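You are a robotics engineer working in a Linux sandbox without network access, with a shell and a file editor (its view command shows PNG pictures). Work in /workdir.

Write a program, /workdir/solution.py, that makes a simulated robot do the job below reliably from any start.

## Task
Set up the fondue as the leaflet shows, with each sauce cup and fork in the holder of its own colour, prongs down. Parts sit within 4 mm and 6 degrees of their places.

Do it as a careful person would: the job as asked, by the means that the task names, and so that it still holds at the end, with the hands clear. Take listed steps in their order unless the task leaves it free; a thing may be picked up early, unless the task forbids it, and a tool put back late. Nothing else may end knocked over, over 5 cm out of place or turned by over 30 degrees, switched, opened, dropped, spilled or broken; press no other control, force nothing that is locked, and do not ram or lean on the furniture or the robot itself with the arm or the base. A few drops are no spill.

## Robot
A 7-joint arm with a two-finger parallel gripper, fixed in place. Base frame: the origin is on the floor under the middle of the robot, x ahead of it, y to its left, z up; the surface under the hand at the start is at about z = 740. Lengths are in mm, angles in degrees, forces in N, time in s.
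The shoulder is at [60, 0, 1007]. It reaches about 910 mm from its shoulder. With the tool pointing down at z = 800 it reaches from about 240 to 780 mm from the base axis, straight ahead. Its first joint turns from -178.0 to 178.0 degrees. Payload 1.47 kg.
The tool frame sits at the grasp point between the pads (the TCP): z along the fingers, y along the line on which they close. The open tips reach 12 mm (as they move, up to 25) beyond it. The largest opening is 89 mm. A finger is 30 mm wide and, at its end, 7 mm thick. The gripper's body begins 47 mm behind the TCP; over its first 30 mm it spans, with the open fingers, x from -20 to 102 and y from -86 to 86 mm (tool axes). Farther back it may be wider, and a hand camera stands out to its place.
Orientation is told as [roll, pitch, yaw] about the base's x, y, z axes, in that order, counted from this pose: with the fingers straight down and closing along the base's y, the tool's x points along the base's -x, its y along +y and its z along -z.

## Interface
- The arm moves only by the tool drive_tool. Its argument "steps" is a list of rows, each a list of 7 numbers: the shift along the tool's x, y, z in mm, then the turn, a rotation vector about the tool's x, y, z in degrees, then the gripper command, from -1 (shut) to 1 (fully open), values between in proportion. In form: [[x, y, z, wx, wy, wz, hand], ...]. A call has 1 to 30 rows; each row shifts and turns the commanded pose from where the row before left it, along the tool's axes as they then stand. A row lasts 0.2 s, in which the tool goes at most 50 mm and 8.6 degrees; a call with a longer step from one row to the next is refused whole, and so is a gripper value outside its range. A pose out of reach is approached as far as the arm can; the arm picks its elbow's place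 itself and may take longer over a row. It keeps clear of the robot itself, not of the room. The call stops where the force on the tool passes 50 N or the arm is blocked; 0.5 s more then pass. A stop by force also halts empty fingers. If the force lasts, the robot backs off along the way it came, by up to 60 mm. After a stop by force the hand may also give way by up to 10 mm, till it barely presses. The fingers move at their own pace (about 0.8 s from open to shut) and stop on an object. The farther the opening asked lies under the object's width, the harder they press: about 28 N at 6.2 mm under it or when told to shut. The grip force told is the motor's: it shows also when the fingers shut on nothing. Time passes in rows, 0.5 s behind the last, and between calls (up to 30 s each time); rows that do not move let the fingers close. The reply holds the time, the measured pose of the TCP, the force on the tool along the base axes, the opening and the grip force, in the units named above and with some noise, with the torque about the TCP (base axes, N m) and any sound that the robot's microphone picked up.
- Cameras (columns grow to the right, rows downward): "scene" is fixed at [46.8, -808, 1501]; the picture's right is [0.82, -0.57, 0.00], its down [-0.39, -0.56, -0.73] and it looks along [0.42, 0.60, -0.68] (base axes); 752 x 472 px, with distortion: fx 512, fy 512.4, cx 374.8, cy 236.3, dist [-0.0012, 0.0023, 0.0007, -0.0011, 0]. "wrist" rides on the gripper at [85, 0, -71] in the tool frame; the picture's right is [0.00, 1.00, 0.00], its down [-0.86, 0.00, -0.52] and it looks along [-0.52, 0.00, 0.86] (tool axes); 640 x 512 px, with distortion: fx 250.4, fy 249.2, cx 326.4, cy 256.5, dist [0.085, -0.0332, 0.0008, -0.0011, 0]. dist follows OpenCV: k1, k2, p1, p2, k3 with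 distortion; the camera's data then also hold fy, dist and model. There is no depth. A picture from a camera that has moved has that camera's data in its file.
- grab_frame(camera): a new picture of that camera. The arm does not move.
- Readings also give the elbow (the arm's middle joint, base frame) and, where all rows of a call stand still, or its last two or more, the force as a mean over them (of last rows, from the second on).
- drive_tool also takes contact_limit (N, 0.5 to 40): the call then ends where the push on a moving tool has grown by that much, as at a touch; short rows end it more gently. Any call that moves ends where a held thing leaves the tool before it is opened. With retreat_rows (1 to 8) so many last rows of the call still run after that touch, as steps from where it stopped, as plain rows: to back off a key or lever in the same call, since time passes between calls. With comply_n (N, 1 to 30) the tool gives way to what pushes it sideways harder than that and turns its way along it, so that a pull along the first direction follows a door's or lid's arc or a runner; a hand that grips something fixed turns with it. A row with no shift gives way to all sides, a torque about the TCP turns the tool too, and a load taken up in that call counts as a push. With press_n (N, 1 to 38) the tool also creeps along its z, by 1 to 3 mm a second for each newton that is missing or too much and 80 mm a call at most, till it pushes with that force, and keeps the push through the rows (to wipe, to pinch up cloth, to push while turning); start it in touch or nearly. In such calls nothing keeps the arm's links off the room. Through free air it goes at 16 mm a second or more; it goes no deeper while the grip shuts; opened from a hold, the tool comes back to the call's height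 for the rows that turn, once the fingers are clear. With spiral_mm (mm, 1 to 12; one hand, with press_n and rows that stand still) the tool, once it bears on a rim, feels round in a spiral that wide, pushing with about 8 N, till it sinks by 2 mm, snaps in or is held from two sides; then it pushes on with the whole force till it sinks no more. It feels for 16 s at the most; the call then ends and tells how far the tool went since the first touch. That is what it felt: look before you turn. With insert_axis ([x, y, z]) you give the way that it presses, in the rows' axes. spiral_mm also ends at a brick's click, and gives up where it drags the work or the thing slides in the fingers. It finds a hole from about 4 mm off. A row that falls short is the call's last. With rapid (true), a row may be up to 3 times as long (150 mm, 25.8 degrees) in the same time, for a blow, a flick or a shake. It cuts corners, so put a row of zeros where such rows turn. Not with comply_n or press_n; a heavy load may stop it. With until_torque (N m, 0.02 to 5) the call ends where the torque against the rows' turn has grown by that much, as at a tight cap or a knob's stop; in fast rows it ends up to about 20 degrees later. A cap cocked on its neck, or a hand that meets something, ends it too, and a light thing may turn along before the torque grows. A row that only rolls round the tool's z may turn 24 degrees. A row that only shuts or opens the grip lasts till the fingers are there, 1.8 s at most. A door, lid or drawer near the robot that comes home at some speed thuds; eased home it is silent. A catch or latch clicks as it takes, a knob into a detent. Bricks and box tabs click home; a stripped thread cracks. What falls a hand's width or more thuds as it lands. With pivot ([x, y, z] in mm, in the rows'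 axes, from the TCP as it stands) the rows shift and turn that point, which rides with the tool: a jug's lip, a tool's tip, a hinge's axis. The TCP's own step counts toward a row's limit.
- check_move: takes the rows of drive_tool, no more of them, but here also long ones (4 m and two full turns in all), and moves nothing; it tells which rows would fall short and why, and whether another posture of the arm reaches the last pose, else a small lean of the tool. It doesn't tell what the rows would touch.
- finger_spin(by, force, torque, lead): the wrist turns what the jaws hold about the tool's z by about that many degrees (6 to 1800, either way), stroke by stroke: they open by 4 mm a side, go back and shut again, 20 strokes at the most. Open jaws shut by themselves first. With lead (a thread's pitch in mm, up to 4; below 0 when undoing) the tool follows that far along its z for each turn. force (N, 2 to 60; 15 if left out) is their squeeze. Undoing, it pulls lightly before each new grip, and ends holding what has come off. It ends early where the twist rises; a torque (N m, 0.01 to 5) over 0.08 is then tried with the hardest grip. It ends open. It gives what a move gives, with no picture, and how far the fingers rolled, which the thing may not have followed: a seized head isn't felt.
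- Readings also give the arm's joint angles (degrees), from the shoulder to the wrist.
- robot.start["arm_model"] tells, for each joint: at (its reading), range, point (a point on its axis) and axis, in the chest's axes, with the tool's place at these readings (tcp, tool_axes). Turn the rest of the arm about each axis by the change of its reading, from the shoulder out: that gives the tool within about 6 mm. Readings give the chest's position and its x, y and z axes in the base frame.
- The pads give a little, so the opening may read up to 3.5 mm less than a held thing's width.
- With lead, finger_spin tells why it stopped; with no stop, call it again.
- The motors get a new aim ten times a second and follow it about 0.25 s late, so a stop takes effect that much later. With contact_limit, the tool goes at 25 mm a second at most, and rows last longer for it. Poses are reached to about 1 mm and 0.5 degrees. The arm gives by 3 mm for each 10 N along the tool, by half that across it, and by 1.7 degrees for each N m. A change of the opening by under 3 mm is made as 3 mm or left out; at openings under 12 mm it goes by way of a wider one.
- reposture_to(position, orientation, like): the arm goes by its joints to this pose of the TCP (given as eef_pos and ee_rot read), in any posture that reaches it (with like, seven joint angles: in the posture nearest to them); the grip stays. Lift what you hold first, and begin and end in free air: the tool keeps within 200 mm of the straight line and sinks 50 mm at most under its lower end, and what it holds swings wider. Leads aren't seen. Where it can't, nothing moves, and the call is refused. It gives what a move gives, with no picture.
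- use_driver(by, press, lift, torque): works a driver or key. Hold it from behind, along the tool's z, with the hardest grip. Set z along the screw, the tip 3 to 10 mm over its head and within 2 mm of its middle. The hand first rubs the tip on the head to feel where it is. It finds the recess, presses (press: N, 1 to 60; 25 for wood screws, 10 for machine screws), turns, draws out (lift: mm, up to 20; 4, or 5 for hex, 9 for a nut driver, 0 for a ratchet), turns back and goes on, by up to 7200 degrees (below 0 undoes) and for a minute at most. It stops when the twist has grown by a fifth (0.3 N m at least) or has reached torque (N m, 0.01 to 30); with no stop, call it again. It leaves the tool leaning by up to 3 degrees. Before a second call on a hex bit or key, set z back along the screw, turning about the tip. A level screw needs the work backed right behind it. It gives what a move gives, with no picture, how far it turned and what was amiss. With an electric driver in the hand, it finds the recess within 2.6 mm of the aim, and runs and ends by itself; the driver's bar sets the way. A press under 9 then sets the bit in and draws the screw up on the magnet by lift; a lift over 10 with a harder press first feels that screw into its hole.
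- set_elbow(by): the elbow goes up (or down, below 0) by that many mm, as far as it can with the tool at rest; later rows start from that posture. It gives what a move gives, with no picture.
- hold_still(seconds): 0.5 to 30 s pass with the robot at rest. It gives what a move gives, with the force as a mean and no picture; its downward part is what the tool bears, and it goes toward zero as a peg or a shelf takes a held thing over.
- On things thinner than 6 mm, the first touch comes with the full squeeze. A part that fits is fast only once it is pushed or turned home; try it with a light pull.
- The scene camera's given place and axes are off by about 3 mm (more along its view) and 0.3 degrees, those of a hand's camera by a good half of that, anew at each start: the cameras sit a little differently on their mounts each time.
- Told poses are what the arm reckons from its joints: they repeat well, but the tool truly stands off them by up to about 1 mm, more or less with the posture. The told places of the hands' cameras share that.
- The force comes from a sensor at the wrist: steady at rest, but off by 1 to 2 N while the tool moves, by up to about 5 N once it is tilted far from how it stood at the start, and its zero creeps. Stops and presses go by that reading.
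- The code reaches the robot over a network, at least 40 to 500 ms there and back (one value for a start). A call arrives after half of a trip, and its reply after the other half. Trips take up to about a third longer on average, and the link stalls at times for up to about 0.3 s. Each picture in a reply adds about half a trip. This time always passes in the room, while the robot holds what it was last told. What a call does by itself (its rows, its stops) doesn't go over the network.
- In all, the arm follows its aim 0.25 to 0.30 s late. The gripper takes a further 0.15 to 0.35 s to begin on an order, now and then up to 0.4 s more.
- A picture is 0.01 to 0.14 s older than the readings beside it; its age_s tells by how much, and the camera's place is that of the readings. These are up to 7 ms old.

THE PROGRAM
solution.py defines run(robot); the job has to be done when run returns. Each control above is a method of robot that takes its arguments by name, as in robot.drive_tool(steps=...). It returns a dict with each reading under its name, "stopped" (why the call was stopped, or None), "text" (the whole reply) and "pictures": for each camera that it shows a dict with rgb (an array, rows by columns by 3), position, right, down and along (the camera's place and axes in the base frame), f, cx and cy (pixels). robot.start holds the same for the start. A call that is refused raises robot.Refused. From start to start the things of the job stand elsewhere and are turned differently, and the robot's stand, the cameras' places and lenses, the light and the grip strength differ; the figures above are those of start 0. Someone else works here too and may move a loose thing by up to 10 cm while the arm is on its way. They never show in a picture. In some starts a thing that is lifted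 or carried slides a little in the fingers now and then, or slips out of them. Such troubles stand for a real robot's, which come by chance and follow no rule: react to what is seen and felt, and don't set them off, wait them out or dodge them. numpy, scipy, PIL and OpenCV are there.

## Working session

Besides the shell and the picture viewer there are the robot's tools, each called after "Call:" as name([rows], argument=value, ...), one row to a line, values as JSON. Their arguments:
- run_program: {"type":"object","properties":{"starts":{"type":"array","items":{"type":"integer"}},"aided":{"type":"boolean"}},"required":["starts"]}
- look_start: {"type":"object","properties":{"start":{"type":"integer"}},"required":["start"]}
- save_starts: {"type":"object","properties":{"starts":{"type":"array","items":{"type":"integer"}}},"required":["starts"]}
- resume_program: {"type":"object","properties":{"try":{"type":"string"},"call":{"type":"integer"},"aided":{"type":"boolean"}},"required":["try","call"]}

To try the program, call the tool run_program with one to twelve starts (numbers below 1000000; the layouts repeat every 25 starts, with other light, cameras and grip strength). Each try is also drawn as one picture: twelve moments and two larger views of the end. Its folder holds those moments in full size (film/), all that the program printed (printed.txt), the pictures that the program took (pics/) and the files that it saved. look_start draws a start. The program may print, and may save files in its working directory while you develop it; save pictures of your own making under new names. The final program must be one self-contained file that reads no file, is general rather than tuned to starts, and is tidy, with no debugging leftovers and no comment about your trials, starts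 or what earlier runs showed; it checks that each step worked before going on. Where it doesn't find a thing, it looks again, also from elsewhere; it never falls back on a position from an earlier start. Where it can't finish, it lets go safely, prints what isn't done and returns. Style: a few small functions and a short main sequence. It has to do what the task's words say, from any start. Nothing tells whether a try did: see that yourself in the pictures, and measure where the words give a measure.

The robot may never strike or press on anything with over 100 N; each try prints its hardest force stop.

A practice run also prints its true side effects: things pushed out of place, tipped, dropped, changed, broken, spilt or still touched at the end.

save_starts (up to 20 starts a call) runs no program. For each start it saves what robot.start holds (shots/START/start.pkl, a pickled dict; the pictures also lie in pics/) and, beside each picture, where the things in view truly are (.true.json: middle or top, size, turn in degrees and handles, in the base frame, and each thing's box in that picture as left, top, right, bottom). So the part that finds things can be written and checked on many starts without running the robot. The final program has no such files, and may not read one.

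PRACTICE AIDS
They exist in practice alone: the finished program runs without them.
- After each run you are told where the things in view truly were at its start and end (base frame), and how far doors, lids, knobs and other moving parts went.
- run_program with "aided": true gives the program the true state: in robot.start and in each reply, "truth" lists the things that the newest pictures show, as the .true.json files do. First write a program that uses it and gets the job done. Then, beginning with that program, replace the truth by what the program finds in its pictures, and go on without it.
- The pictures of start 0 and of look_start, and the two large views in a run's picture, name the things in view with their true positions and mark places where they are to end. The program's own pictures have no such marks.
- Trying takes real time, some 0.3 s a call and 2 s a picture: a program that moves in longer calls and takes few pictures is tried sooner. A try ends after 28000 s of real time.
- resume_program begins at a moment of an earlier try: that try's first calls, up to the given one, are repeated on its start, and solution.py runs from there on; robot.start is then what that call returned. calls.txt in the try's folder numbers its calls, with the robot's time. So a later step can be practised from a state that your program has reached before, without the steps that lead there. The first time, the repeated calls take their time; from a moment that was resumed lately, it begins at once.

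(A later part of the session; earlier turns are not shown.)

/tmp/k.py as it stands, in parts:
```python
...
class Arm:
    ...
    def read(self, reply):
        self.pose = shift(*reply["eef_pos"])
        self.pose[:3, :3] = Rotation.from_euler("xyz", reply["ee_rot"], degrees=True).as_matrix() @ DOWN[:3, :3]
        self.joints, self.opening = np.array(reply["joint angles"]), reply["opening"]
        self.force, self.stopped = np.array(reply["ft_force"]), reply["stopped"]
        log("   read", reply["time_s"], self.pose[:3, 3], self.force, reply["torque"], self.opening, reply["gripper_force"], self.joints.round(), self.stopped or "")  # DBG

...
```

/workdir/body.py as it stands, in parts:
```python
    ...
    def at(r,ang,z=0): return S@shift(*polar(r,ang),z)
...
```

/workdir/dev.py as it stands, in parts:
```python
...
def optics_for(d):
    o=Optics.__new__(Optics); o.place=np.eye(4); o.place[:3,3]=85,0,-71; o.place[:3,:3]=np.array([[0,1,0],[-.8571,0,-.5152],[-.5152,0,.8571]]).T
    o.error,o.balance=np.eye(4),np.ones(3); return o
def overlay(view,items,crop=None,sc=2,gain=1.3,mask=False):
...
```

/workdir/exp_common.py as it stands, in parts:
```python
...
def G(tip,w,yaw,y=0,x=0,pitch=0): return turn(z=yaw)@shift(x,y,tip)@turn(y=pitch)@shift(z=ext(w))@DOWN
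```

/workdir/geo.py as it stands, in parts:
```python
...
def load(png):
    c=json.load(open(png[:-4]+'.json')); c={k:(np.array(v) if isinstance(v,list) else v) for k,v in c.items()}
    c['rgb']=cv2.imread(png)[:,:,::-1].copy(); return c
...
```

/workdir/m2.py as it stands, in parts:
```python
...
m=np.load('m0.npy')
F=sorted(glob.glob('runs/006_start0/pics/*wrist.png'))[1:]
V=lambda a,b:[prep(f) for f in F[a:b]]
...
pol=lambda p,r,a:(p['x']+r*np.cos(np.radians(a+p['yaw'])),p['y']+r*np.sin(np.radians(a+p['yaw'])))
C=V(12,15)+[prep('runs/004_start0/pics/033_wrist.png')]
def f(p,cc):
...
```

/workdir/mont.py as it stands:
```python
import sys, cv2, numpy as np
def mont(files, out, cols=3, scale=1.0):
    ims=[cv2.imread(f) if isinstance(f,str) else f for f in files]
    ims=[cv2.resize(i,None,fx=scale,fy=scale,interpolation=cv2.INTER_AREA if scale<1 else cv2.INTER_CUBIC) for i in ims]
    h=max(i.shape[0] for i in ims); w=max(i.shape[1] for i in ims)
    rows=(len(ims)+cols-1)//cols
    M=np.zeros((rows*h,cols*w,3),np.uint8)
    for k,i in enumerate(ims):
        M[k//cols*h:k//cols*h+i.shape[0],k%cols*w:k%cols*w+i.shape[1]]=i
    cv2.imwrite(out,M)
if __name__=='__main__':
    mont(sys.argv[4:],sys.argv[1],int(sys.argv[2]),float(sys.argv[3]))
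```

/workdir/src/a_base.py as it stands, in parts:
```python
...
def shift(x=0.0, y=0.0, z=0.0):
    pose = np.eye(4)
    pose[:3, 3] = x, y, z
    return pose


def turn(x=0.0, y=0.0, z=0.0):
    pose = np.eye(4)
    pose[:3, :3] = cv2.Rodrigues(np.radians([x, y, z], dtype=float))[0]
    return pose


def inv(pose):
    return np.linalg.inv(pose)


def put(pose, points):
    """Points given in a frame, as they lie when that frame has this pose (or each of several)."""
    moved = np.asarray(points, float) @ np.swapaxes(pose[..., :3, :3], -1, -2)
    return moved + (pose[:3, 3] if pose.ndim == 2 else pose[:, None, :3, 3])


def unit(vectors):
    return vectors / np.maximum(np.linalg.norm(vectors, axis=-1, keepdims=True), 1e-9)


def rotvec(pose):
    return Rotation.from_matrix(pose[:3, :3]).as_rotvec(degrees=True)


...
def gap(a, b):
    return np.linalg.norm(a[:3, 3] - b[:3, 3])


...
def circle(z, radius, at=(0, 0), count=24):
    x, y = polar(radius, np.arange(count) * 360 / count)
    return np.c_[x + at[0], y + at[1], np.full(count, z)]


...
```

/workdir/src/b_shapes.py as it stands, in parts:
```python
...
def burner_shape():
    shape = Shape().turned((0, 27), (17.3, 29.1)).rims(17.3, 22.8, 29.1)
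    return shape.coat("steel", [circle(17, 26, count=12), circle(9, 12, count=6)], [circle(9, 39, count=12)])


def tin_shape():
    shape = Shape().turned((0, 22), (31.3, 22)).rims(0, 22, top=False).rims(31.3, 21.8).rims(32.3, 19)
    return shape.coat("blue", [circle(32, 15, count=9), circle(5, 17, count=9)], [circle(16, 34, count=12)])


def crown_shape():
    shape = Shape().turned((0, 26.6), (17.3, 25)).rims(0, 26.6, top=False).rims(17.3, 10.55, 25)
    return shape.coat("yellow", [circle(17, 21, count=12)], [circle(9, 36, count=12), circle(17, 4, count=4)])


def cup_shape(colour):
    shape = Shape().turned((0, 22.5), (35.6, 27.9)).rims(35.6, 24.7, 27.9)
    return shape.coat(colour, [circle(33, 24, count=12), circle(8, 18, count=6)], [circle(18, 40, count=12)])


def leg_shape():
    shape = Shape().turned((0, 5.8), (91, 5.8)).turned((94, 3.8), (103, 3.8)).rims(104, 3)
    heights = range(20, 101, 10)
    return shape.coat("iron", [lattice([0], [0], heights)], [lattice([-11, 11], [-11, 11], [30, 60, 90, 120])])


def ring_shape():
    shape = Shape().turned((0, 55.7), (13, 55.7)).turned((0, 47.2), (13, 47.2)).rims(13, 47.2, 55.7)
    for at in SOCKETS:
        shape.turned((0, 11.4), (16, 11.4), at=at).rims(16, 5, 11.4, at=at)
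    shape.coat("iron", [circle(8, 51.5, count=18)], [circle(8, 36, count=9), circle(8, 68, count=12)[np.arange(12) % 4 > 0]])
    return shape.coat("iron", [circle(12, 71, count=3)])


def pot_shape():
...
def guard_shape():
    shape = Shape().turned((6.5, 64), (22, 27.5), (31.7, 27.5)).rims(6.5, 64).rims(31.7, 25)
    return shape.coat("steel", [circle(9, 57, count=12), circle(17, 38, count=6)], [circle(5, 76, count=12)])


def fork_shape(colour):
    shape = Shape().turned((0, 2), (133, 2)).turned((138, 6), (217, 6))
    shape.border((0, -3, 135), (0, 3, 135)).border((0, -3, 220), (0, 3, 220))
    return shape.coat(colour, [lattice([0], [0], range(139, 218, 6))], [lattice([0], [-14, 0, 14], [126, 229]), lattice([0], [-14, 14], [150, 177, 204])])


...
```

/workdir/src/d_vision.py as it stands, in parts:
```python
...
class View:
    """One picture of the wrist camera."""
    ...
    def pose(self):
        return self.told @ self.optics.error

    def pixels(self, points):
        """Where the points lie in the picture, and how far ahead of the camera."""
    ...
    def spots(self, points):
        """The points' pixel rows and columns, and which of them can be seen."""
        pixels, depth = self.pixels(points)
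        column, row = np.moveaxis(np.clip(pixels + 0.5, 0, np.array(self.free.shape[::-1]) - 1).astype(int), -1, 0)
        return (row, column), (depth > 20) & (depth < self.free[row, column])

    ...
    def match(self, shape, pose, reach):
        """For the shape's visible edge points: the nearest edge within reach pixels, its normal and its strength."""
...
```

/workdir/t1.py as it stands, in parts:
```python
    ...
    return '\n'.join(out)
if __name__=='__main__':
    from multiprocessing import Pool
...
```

View /workdir/v/s103.png

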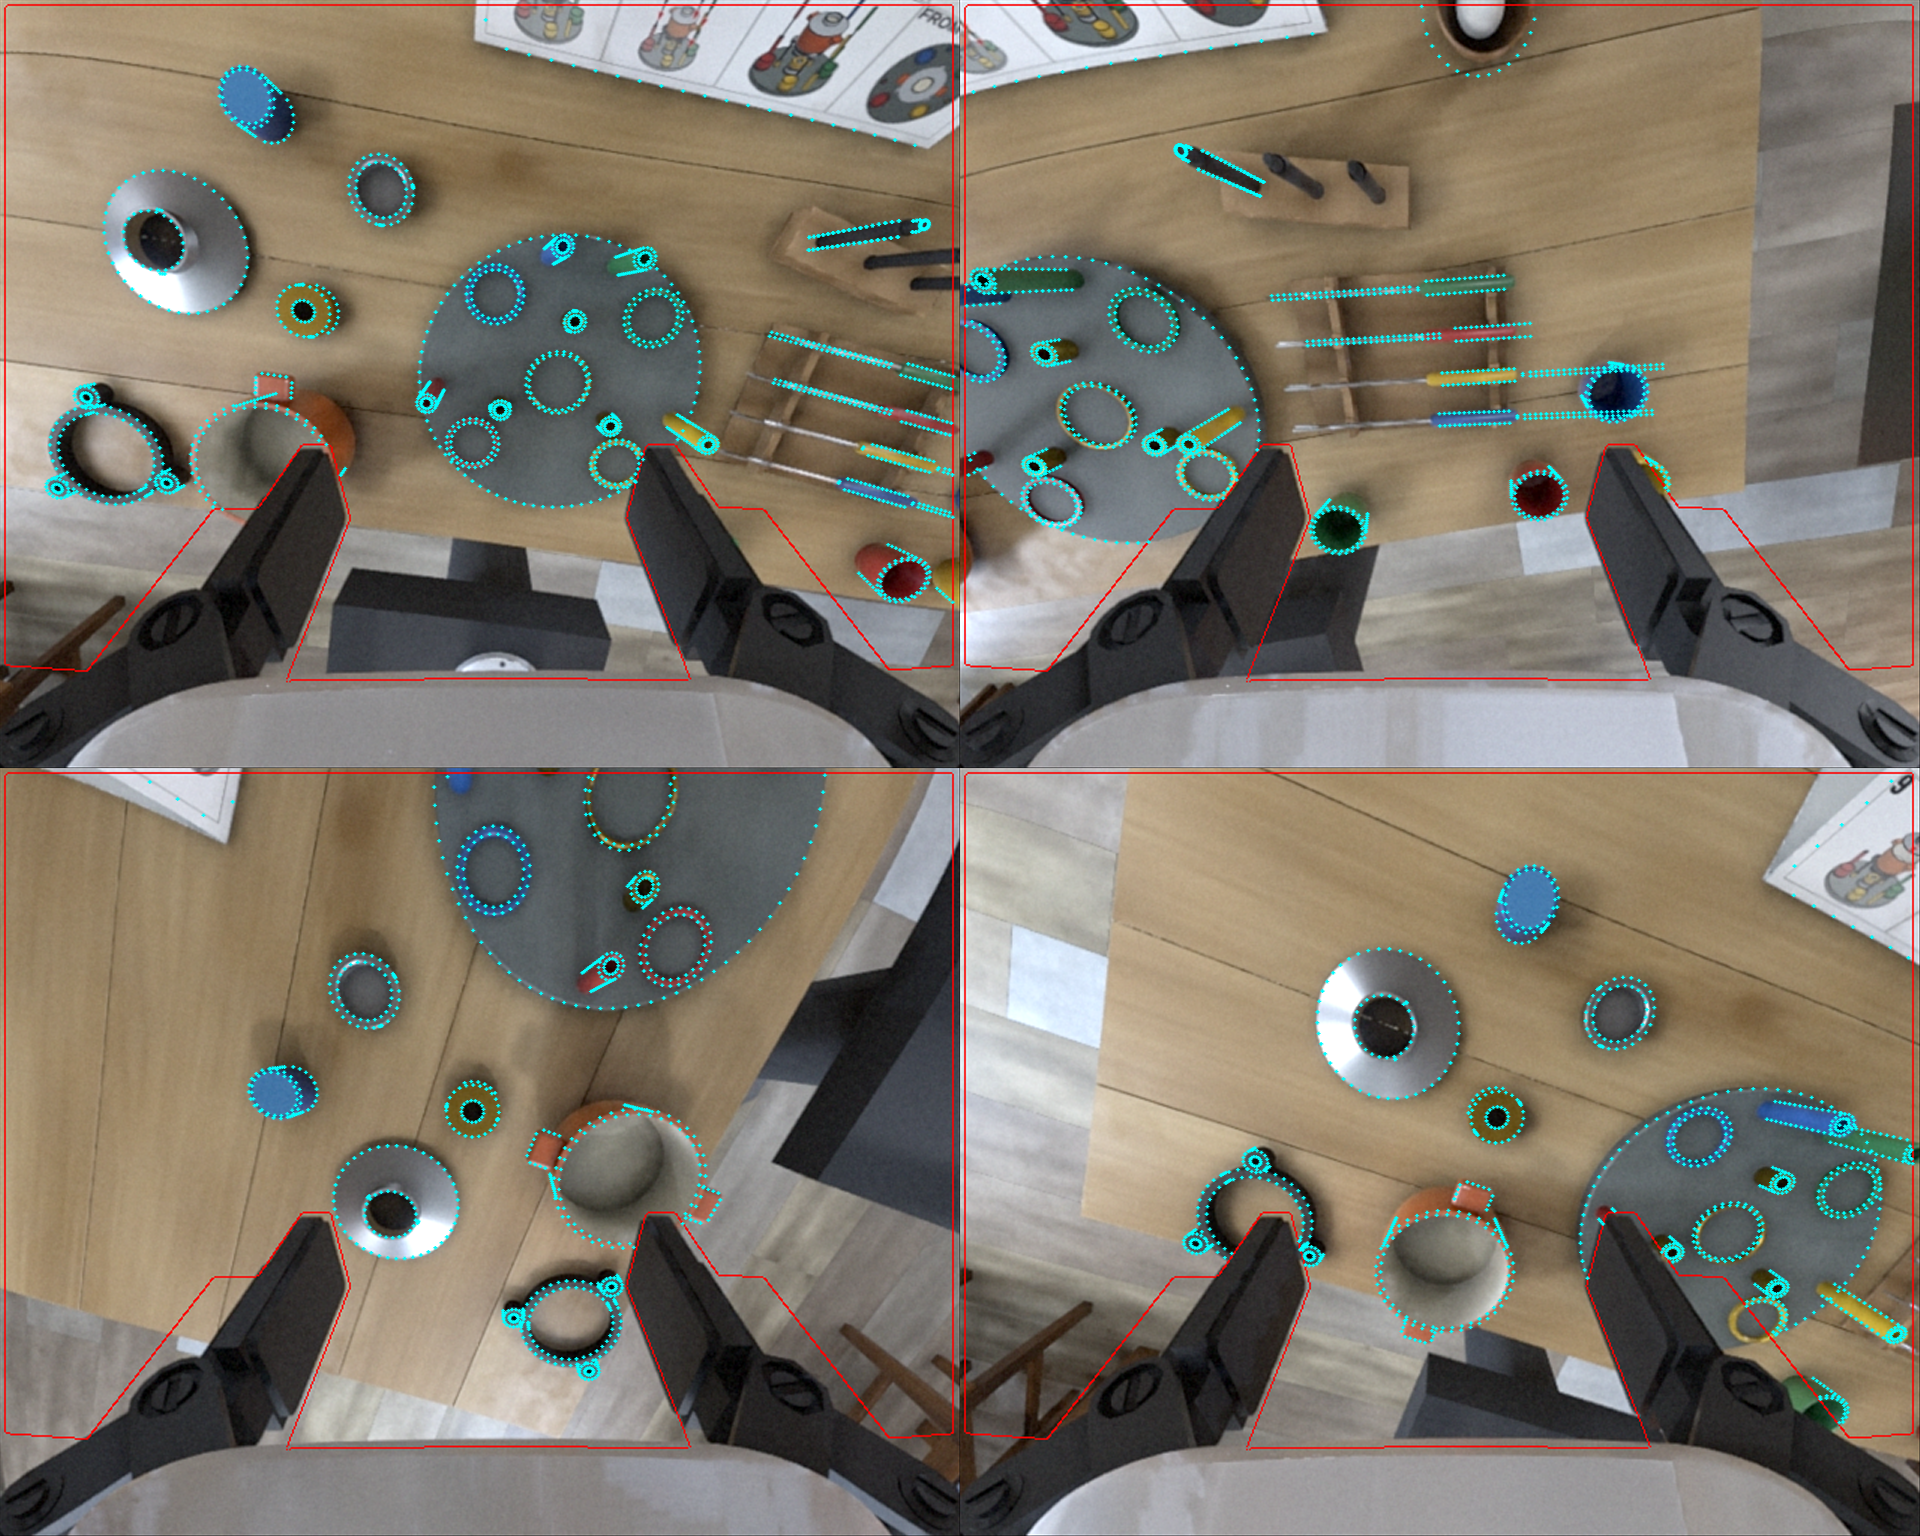

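```bash
cd /workdir && cat > t2.py <<'EOF'
from dev import *
exec(open('exp_common.py').read())
o=optics_for(0); m=np.load('m0.npy'); o.error=shift(*m[:3])@turn(*m[3:]); print(m)
def pics(r): return sorted(glob.glob(f'runs/{r}/pics/*wrist.png'))
A=pics('009_start0')[1:]; B=pics('010_start0'); C=pics('011_start0'); D=pics('013_start0')[1:]
print(len(A),len(B),len(C),[f[-13:-10] for f in C])
L=[(burner_shape(),A[2],57.6,G(5,58,180)),(tin_shape(),A[8],43.5,G(19,44,180)),(crown_shape(),A[15],53.6,G(4,52,180)),(cup_shape('yellow'),A[21],55.2,G(18,55,180)),
 (leg_shape(),B[-10],12,G(66,12,180)),(ring_shape(),C[-18],10.4,G(3,9,90,y=51.5)),(pot_shape(),C[-11],6.7,G(44,4,180,y=59)),(guard_shape(),C[-5],55.2,G(22,55,200,pitch=15)),(fork_shape('blue'),D[2],11.5,G(155,12,0,x=-9,pitch=75))]
out=[]
for sh,f,w,g in L:
    v=View(load(f),o,w); P=v.tool@inv(g); Q,a=fit(sh,[v],P,(3,.7,3,1.5,4,1),v.tool); d=inv(v.tool)@Q@g
    print(f,round(a,2),d[:3,3],rotvec(d)); out.append(overlay(v,[(sh,Q)],(put(Q,sh.bulk.mean(0)),105 if w>11 else 160),3 if w>11 else 2,mask=True))
mont(out,'v/a.png',3)
EOF
python3 t2.py
```

```text
[ 0.47 -0.19  2.58  0.    0.1  -0.01]
26 31 32 ['198', '201', '208', '210', '212', '214', '218', '221', '228', '230', '232', '234', '237', '241', '247', '249', '251', '254', '257', '260', '263', '269', '272', '274', '276', '279', '282', '289', '291', '293', '295', '298']
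runs/009_start0/pics/014_wrist.png 0.47 [-1.6  -0.05  0.25] [-0.22 -1.53 -0.  ]
runs/009_start0/pics/036_wrist.png 0.52 [ 0.64  0.01 -1.79] [ 0.43 -1.65  0.  ]
runs/009_start0/pics/060_wrist.png 0.57 [-0.42  0.12 -0.6 ] [-0.07 -0.5  -0.  ]
runs/009_start0/pics/082_wrist.png 0.65 [ 0.75 -0.01 -1.42] [ 0.01 -0.14 -0.  ]
runs/010_start0/pics/169_wrist.png 0.61 [-1.16  0.08 -1.23] [ 0.06  0.25 -0.  ]
runs/011_start0/pics/247_wrist.png 0.36 [ 0.07  0.65 -3.92] [-1.67 -1.35  0.42]
runs/011_start0/pics/269_wrist.png 0.48 [ 0.58  0.17 -0.49] [-0.63 -0.25 -0.56]
runs/011_start0/pics/289_wrist.png 0.71 [-0.34  0.11 -0.74] [ 0.07 -0.26  0.03]
runs/013_start0/pics/015_wrist.png 0.52 [ 0.95  0.08 -0.67] [-0.09 -0.7   0.01]
```

View /workdir/v/a.png

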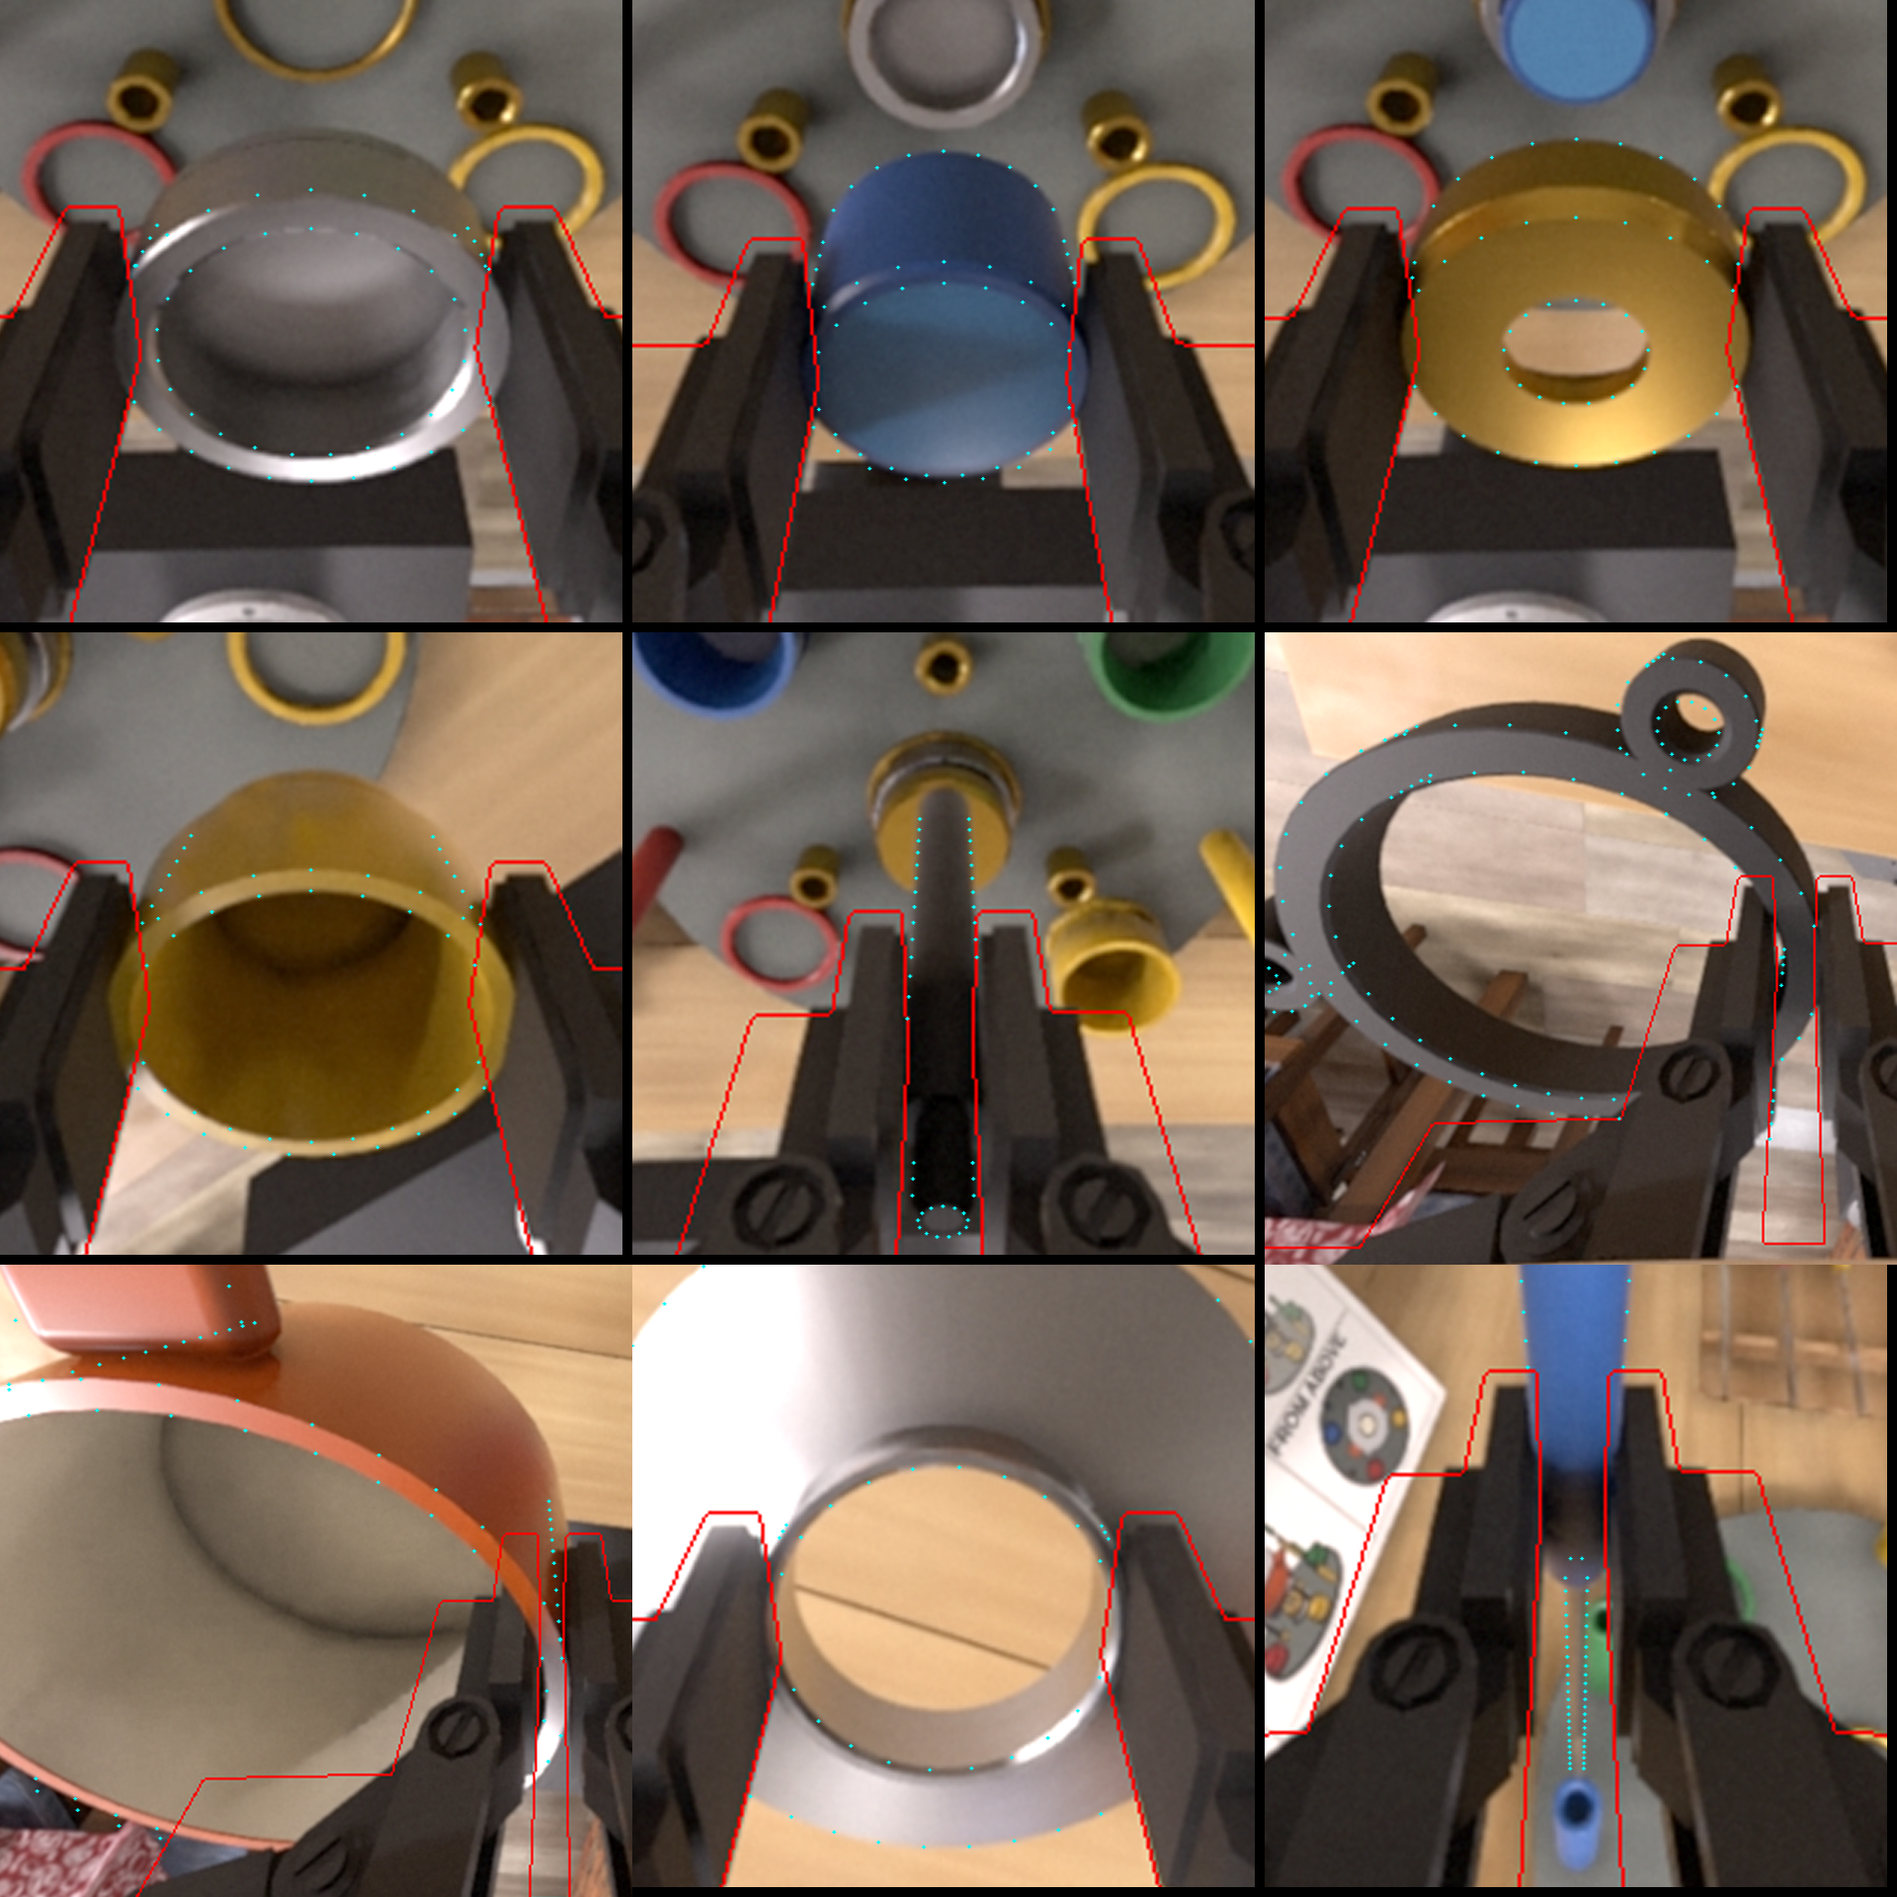

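```bash
cd /workdir && cat > cal.py <<'EOF'
from dev import *
from scipy.optimize import least_squares
exec(open('exp_common.py').read())
o=optics_for(0); m=np.load('m0.npy'); o.error=shift(*m[:3])@turn(*m[3:])
def pics(r): return sorted(glob.glob(f'runs/{r}/pics/*wrist.png'))
A=pics('009_start0')[1:]; B=pics('010_start0'); C=pics('011_start0'); D=pics('013_start0')[1:]
TV=[View(load(f),o,88.8) for f in pics('006_start0')[1:]+pics('004_start0')[1:]]
class Pt:
    def __init__(s,P,T): s.P,s.T=P,T
    def outline(s,eye): return s.P,s.T
def ring_(z,r,kind='top',at=(0,0),n=48):
    def f(eye,eye0):
        P=circle(z,r,at,n); out=unit(P-[*at,z]); T=np.cross([0,0,1],out)
        c=(unit(eye0-np.r_[at,z])[:2]@out[:,:2].T); D=np.hypot(*(eye0[:2]-at))
        k={'top':c>-9,'out':(out[:,:2]@(eye0[:2]-at))>round(r/10)*10+8,'in':(out[:,:2]@(eye0[:2]-at))<-5}[kind]
        return P[k],T[k]
    return f
def wall_(z0,r0,z1,r1,at=(0,0),n=8):
    def f(eye,eye0):
        if np.hypot(*(eye0[:2]-at))<max(z0*0+60,0): return np.zeros((0,3)),np.zeros((0,3))
        k=(r1-r0)/(z1-z0); z=np.tile(np.linspace(z0,z1,n),2); r=r0+k*(z-z0); s=np.repeat([-1,1],n)
        a=np.arctan2(eye[1]-at[1],eye[0]-at[0])+s*np.arccos(np.clip((r+k*(eye[2]-z))/np.hypot(*(eye[:2]-at)),-.98,.98))
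        return np.c_[at[0]+r*np.cos(a),at[1]+r*np.sin(a),z],np.c_[k*np.cos(a),k*np.sin(a),1+0*a]
    return f
def line_(a,b,n=8):
    def f(eye,eye0):
        a_,b_=np.array(a,float),np.array(b,float); return np.linspace(a_,b_,n+2)[1:-1],np.tile(unit(b_-a_),(n,1))
    return f
def calib(model,p,P0,hand,g,fixed=(),near=300,hs=(1,.5,.7,1,1,.5),ts=(3,3,.01,.01,.01,1),reaches=(8,5,4,3,2,2),half=110,sc=2.2,h0=np.zeros(6),mid=10):
    tv=[v for v in TV if gap(v.pose(),P0)<near and v.spots(put(P0,[[0,0,10]]))[1][0] and np.abs(v.pixels(P0[:3,3])[0]-[320,220]).max()<170]
    hv=[View(load(f),o,w) for f,w in hand]; keys=[k for k in p if k not in fixed]; n=len(keys)
    x0=np.r_[[p[k] for k in keys],np.zeros(12)]; x=x0.copy(); x[n+6:]=h0
    def poses(x):
        N=lambda y:shift(*y[:3])@turn(*y[3:])
        return [shift(*P0[:3,3])@N(x[n:n+6])@shift(*-P0[:3,3])@P0]*len(tv)+[v.tool@N(x[n+6:])@inv(g) for v in hv]
    V=tv+hv; E0=[(inv(P)@v.pose())[:3,3] for v,P in zip(V,poses(x))]
    def pts(x,v,P,e0):
        L=[f((inv(P)@v.pose())[:3,3],e0) for f in model({**p,**dict(zip(keys,x))},p)]
        return np.vstack([l[0] for l in L]),np.vstack([l[1] for l in L])
    for reach in reaches:
        M=[]
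        for v,P,e0 in zip(V,poses(x),E0):
            a,t=pts(x,v,P,e0); seen=v.spots(put(P,a))[1]; M.append((seen,*v.match(Pt(a,t),P,reach if v in hv else min(reach,3))[1:]))
        def res(x):
            r=[((v.pixels(put(P,pts(x,v,P,e0)[0][s]))[0]-e)*nn).sum(1)*w for v,P,e0,(s,e,nn,w) in zip(V,poses(x),E0,M)]
            return np.concatenate(r+[np.repeat((x-x0)/np.r_[np.full(n,8),ts,hs]*0.15,30)])
        try: x=least_squares(res,x,loss='cauchy',f_scale=0.2*reach,max_nfev=8).x
        except ValueError as e: print('skip',e)
    print(len(tv),{k:round(float(v),2) for k,v in zip(keys,x)},'table',x[n:n+6],'hand',x[n+6:])
    out=[]
    for i in (0,len(tv)-1,len(tv),len(V)-1):
        P=poses(x)[i]; h=half if i>=len(tv) else half/2
        out.append(overlay(V[i],[(Pt(*pts(x,V[i],P,E0[i])),P)],(put(P,[0,0,mid]),h),480/(2*h)))
    return out
if __name__=='__main__':
  out=[]
  out+=calib(lambda p,_:[ring_(p['zo'],p['ro']),ring_(p['zi'],p['ri']),ring_(p['zf'],p['rf'],'out')],dict(zo=17,ro=29,zi=16.5,ri=22.8,zf=1,rf=28.5),shift(651,153,740),[(f,57.6) for f in A[1:4]],G(5,58,180),half=80)
  out+=calib(lambda p,_:[ring_(p['zo'],p['ro']),ring_(p['zi'],p['ri']),ring_(p['zf'],p['rf'],'out'),wall_(5,p['rw'],28,p['rw'])],dict(zo=31,ro=22,zi=32.3,ri=19,zf=.5,rf=22,rw=22),shift(689,240,740),[(f,43.5) for f in A[7:10]],G(19,44,180),half=80,mid=18)
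  out+=calib(lambda p,_:[ring_(p['zo'],p['ro']),ring_(p['zi'],p['ri']),ring_(p['zf'],p['rf'],'out'),ring_(p['zc'],p['rc'],'out')],dict(zo=17.3,ro=25,zi=17.3,ri=10.55,zf=.5,rf=26.6,zc=13.5,rc=26.6),shift(604,240,740),[(f,53.6) for f in A[14:17]],G(4,52,180),half=80)
  out+=calib(lambda p,_:[ring_(p['zo'],p['ro']),ring_(p['zi'],p['ri']),ring_(p['zf'],p['rf'],'out'),wall_(14,p['r0'],30,p['r1'])],dict(zo=35.6,ro=27.9,zi=35.6,ri=24.7,zf=1,rf=21,r0=25,r1=27.5),shift(382,-539,740),[(f,55.2) for f in A[20:23]],G(18,55,180),half=80,mid=20)
  mont(out,'v/a.png',4)
EOF
export OMP_NUM_THREADS=1; time python3 cal.py
```

```text
6 {'zo': 17.39, 'ro': 29.11, 'zi': 16.63, 'ri': 22.77, 'zf': 0.63, 'rf': 28.94} table [-0.96  0.36 -0.   -0.    0.    0.  ] hand [-1.22 -0.1  -0.51 -0.31 -0.19  0.  ]
7 {'zo': 30.85, 'ro': 21.83, 'zi': 32.88, 'ri': 19.15, 'zf': 0.59, 'rf': 21.72, 'rw': 21.86} table [-0.74 -0.06 -0.    0.   -0.    0.  ] hand [ 0.27  0.05 -1.13  0.24 -0.66 -0.  ]
7 {'zo': 17.0, 'ro': 24.95, 'zi': 16.98, 'ri': 10.7, 'zf': 0.66, 'rf': 26.91, 'zc': 13.12, 'rc': 27.28} table [-0.21 -0.06 -0.    0.    0.   -0.  ] hand [-0.12 -0.01 -1.08 -0.22 -0.33 -0.  ]Traceback (most recent call last):
  File "/workdir/cal.py", line 60, in <module>
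    out+=calib(lambda p,_:[ring_(p['zo'],p['ro']),ring_(p['zi'],p['ri']),ring_(p['zf'],p['rf'],'out'),wall_(14,p['r0'],30,p['r1'])],dict(zo=35.6,ro=27.9,zi=35.6,ri=24.7,zf=1,rf=21,r0=25,r1=27.5),shift(382,-539,740),[(f,55.2) for f in A[20:23]],G(18,55,180),half=80,mid=20)
         ~~~~~^^^^^^^^^^^^^^^^^^^^^^^^^^^^^^^^^^^^^^^^^^^^^^^^^^^^^^^^^^^^^^^^^^^^^^^^^^^^^^^^^^^^^^^^^^^^^^^^^^^^^^^^^^^^^^^^^^^^^^^^^^^^^^^^^^^^^^^^^^^^^^^^^^^^^^^^^^^^^^^^^^^^^^^^^^^^^^^^^^^^^^^^^^^^^^^^^^^^^^^^^^^^^^^^^^^^^^^^^^^^^^^^^^^^^^^^^^^^^^^^^^^^^^^^^^^^^^^^^^
  File "/workdir/cal.py", line 47, in calib
    try: x=least_squares(res,x,loss='cauchy',f_scale=0.2*reach,max_nfev=8).x
           ~~~~~~~~~~~~~^^^^^^^^^^^^^^^^^^^^^^^^^^^^^^^^^^^^^^^^^^^^^^^^^^
    return func(*args, **kwargs)
    result = trf(vector_fun.fun, vector_fun.jac, x0, f0, J0, lb, ub, ftol, xtol,
                 gtol, max_nfev, x_scale, loss_function, tr_solver,
                 tr_options.copy(), verbose, callback=callback_wrapped)
    return trf_no_bounds(
        fun, jac, x0, f0, J0, ftol, xtol, gtol, max_nfev, x_scale,
        loss_function, tr_solver, tr_options, verbose, callback=callback)
    f_new = fun(x_new)
    self._update_fun()
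    ~~~~~~~~~~~~~~~~^^
    self.f = self.fun_wrapped(xp_copy(self.x))
             ~~~~~~~~~~~~~~~~^^^^^^^^^^^^^^^^^
    return np.atleast_1d(self.fun(x))
                         ~~~~~~~~^^^
    return self.f(x, *self.args, **self.kwargs)
           ~~~~~~^^^^^^^^^^^^^^^^^^^^^^^^^^^^^^
  File "/workdir/cal.py", line 45, in res
    r=[((v.pixels(put(P,pts(x,v,P,e0)[0][s]))[0]-e)*nn).sum(1)*w for v,P,e0,(s,e,nn,w) in zip(V,poses(x),E0,M)]
                        ~~~~~~~~~~~~~~~~^^^
IndexError: boolean index did not match indexed array along axis 0; size of axis is 129 but size of corresponding boolean axis is 131

real	0m9.523s
user	0m9.171s
sys	0m0.281s
```

View /workdir/v/a.png

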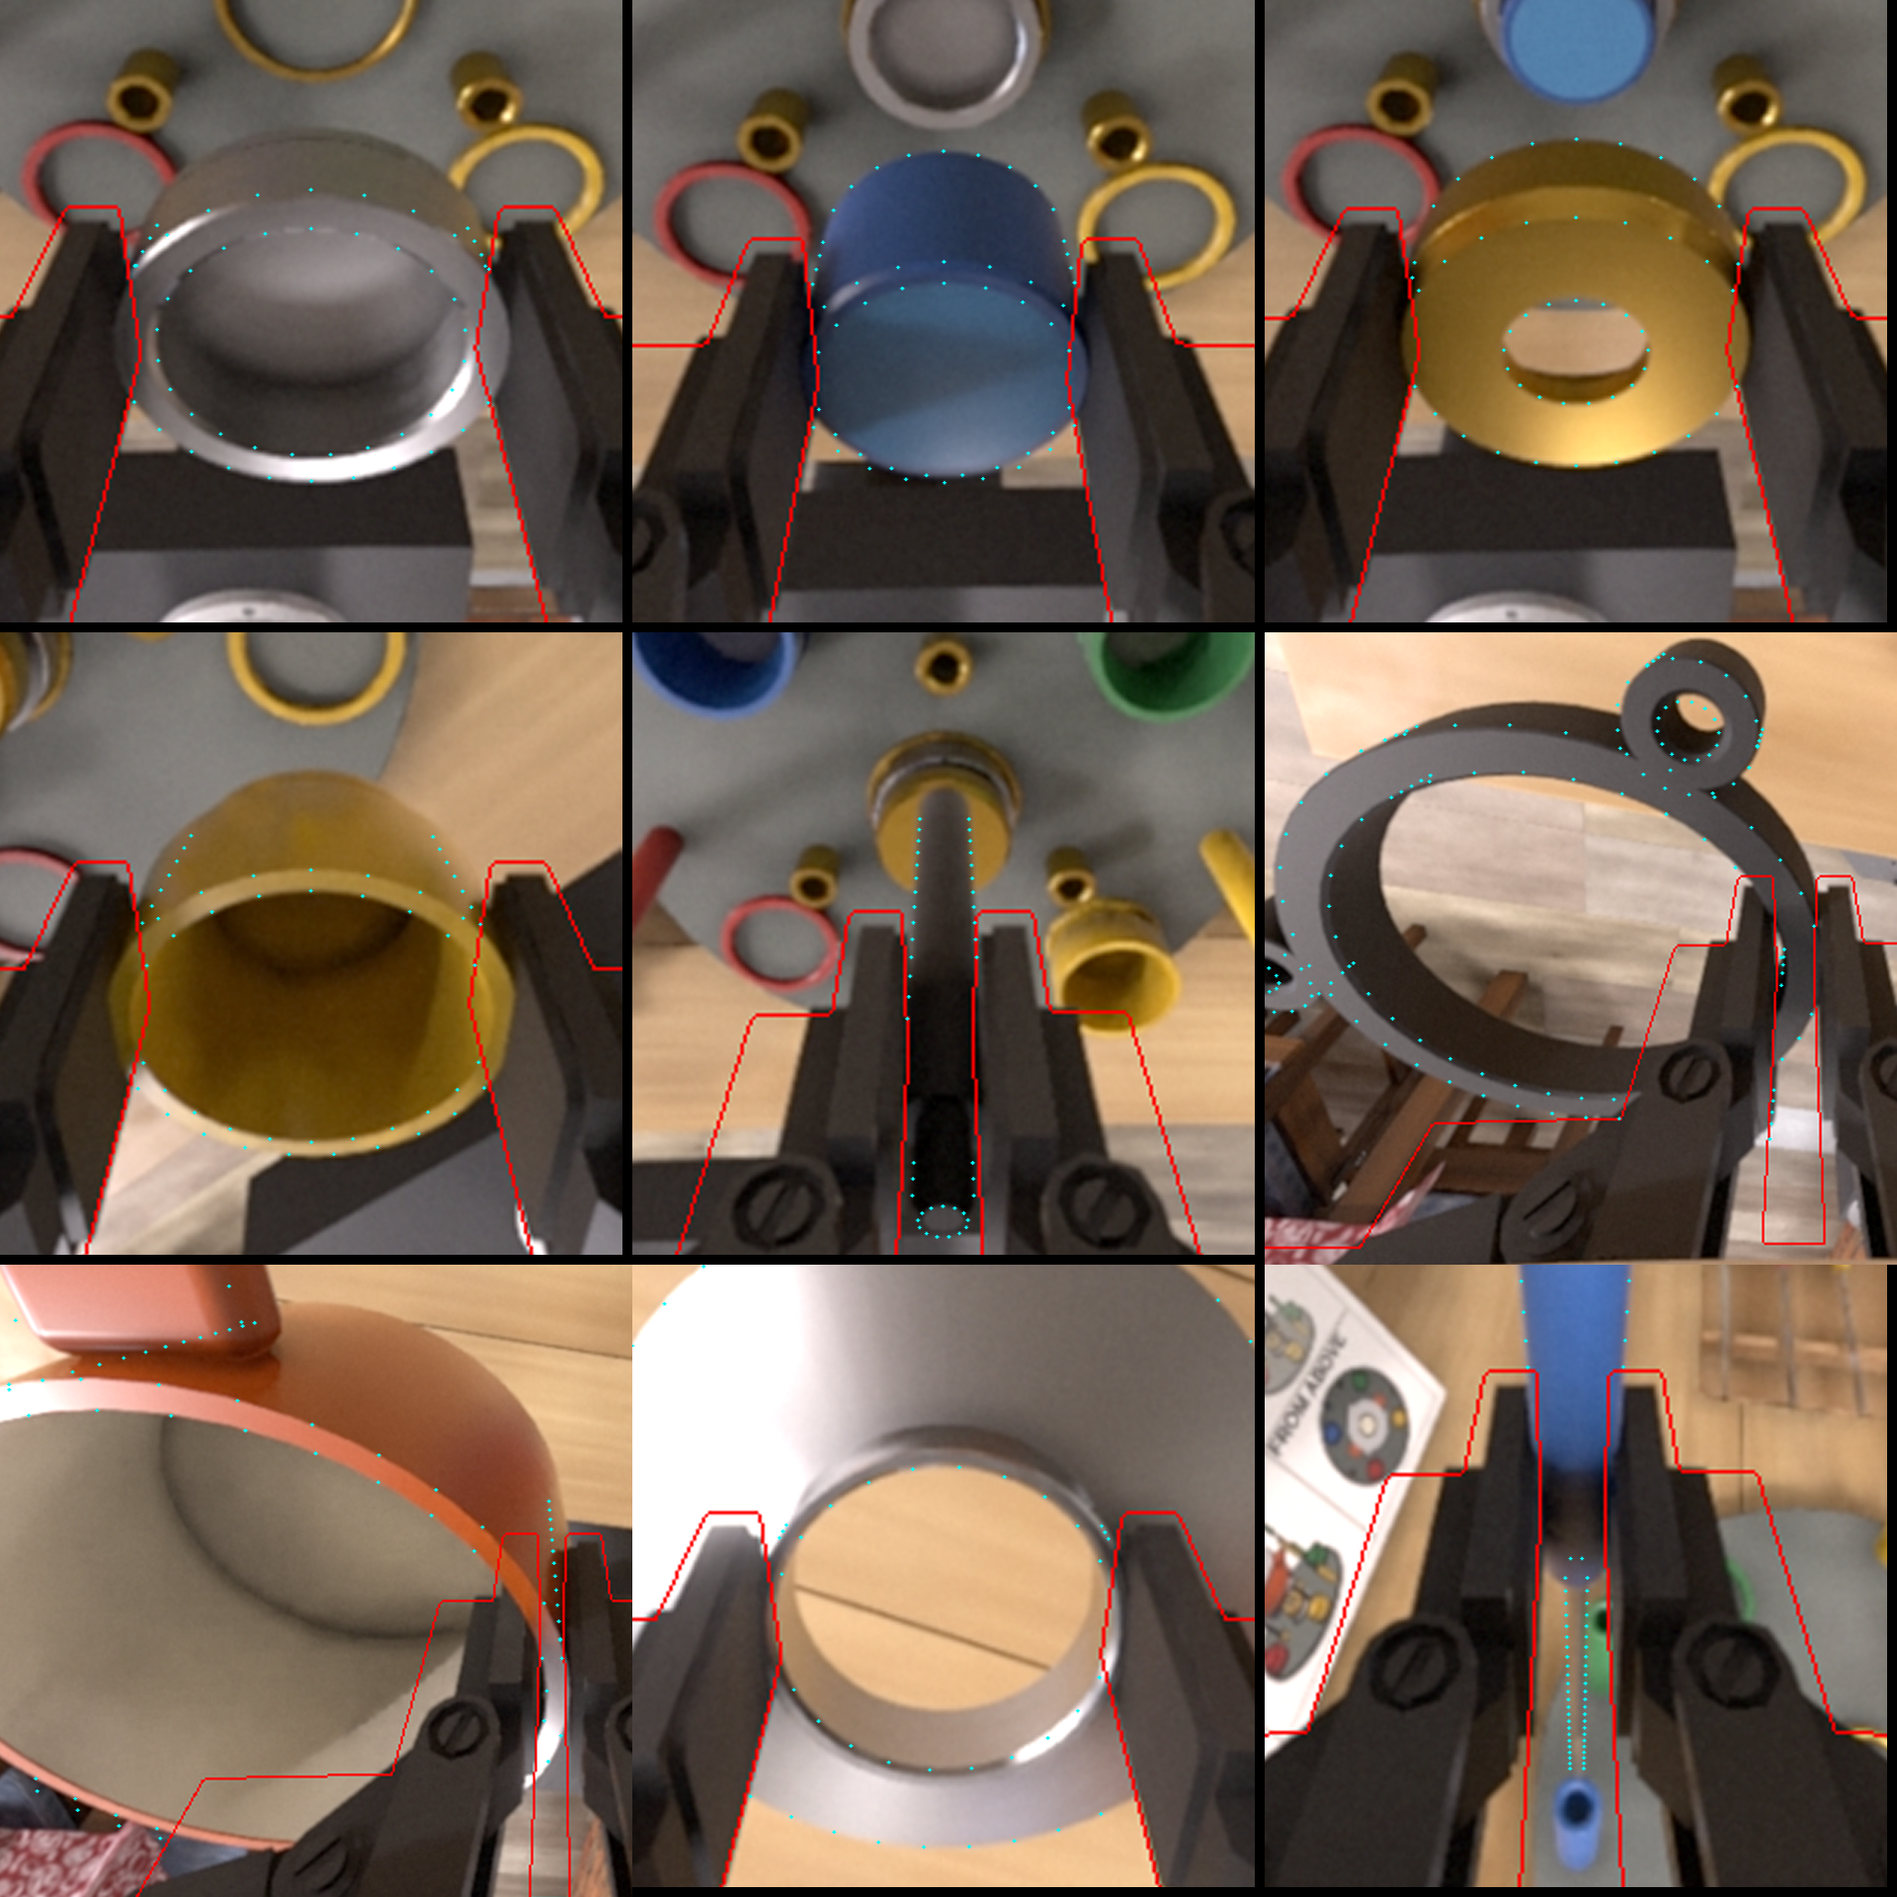

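```bash
cd /workdir && sed -i 's/>round(r\/10)\*10+8/>0.3*D+10/' cal.py && cat > cal2.py <<'EOF'
from cal import *
out=[]
out+=calib(lambda p,_:[ring_(p['zo'],p['ro']),ring_(p['zi'],p['ri']),ring_(p['zf'],p['rf'],'out'),wall_(14,p['r0'],30,p['r1'])],dict(zo=35.6,ro=27.9,zi=35.6,ri=24.7,zf=1,rf=21,r0=25,r1=27.5),shift(382,-539,740),[(f,55.2) for f in A[20:23]],G(18,55,180),half=80,mid=20)
def ringm(p,_):
    L=[ring_(p['zo'],p['ro']),ring_(p['zo'],p['ri']),ring_(p['zf'],p['rf'],'out'),ring_(p['zg'],p['rg'],'in')]
    for at in SOCKETS: L+=[ring_(p['ze'],p['ei'],at=at,n=16),ring_(p['ze'],p['eo'],at=at,n=16)]
    return L
out+=calib(ringm,dict(zo=16,ro=55.7,ri=47.2,zf=0,rf=55.7,zg=0,rg=47.2,ze=16,ei=6.5,eo=11.4),shift(317,405.5,740)@turn(z=102),[(f,10.4) for f in C[-19:-16]],G(3,9,90,y=51.5),half=190,hs=(1,1,1,3,2,1),h0=[0,0,0,1.5,0,0],reaches=(12,8,5,4,3,2,2))
def potm(p,_):
    L=[ring_(p['zo'],p['ro']),ring_(p['zo'],p['ri']),ring_(p['zf'],p['rf'],'out')]
    for s in (-1,1):
        c=[(66*s,-p['w'],p['zh']),(p['l']*s,-p['w'],p['zh']),(p['l']*s,p['w'],p['zh']),(66*s,p['w'],p['zh'])]; L+=[line_(c[i],c[i+1]) for i in range(3)]
    return L
out+=calib(potm,dict(zo=74,ro=61.9,ri=57.7,zf=6,rf=56.4,w=15.4,l=85.6,zh=63),shift(414,222,740)@turn(z=9),[(f,6.7) for f in C[-12:-9]],G(44,4,180,y=59),half=250,hs=(1,1,1,3,2,1),h0=[0,0,0,2,0,0],reaches=(16,12,8,5,4,3,2,2),near=400,mid=60)
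out+=calib(lambda p,_:[ring_(p['zo'],p['ro']),ring_(p['zi'],p['ri'])],dict(zo=6.5,ro=64,zi=31.7,ri=25),shift(633,452,740),[(f,55.2) for f in C[-5:-2]],G(22,55,200,pitch=15),half=140)
mont(out,'v/a.png',4)
EOF
export OMP_NUM_THREADS=1; time python3 cal2.py
```

```text
0 {'zo': 34.66, 'ro': 27.04, 'zi': 36.31, 'ri': 24.88, 'zf': 4.92, 'rf': 24.11, 'r0': 28.17, 'r1': 27.96} table [-0.  0.  0.  0.  0. -0.] hand [-0.04  0.07 -0.03  0.   -0.09  0.  ]
4 {'zo': 15.62, 'ro': 55.75, 'ri': 47.09, 'zf': 1.43, 'rf': 55.92, 'zg': 0.77, 'rg': 47.23, 'ze': 15.1, 'ei': 5.08, 'eo': 11.47} table [-0.63 -1.07  0.   -0.    0.    0.34] hand [-0.24  2.35  1.98  3.08  1.46  0.16]
6 {'zo': 73.98, 'ro': 61.89, 'ri': 57.71, 'zf': 11.1, 'rf': 60.0, 'w': 15.42, 'l': 85.5, 'zh': 62.81} table [-0.34 -0.03 -0.    0.    0.   -0.27] hand [ 0.52  1.19 -3.04 -1.04 -1.52 -0.22]
5 {'zo': 6.69, 'ro': 64.06, 'zi': 31.13, 'ri': 24.94} table [-1.01 -0.19 -0.   -0.   -0.   -0.  ] hand [-0.63  0.06 -0.72  0.06 -0.02  0.01]
real	0m16.444s
user	0m16.242s
sys	0m0.196s
```

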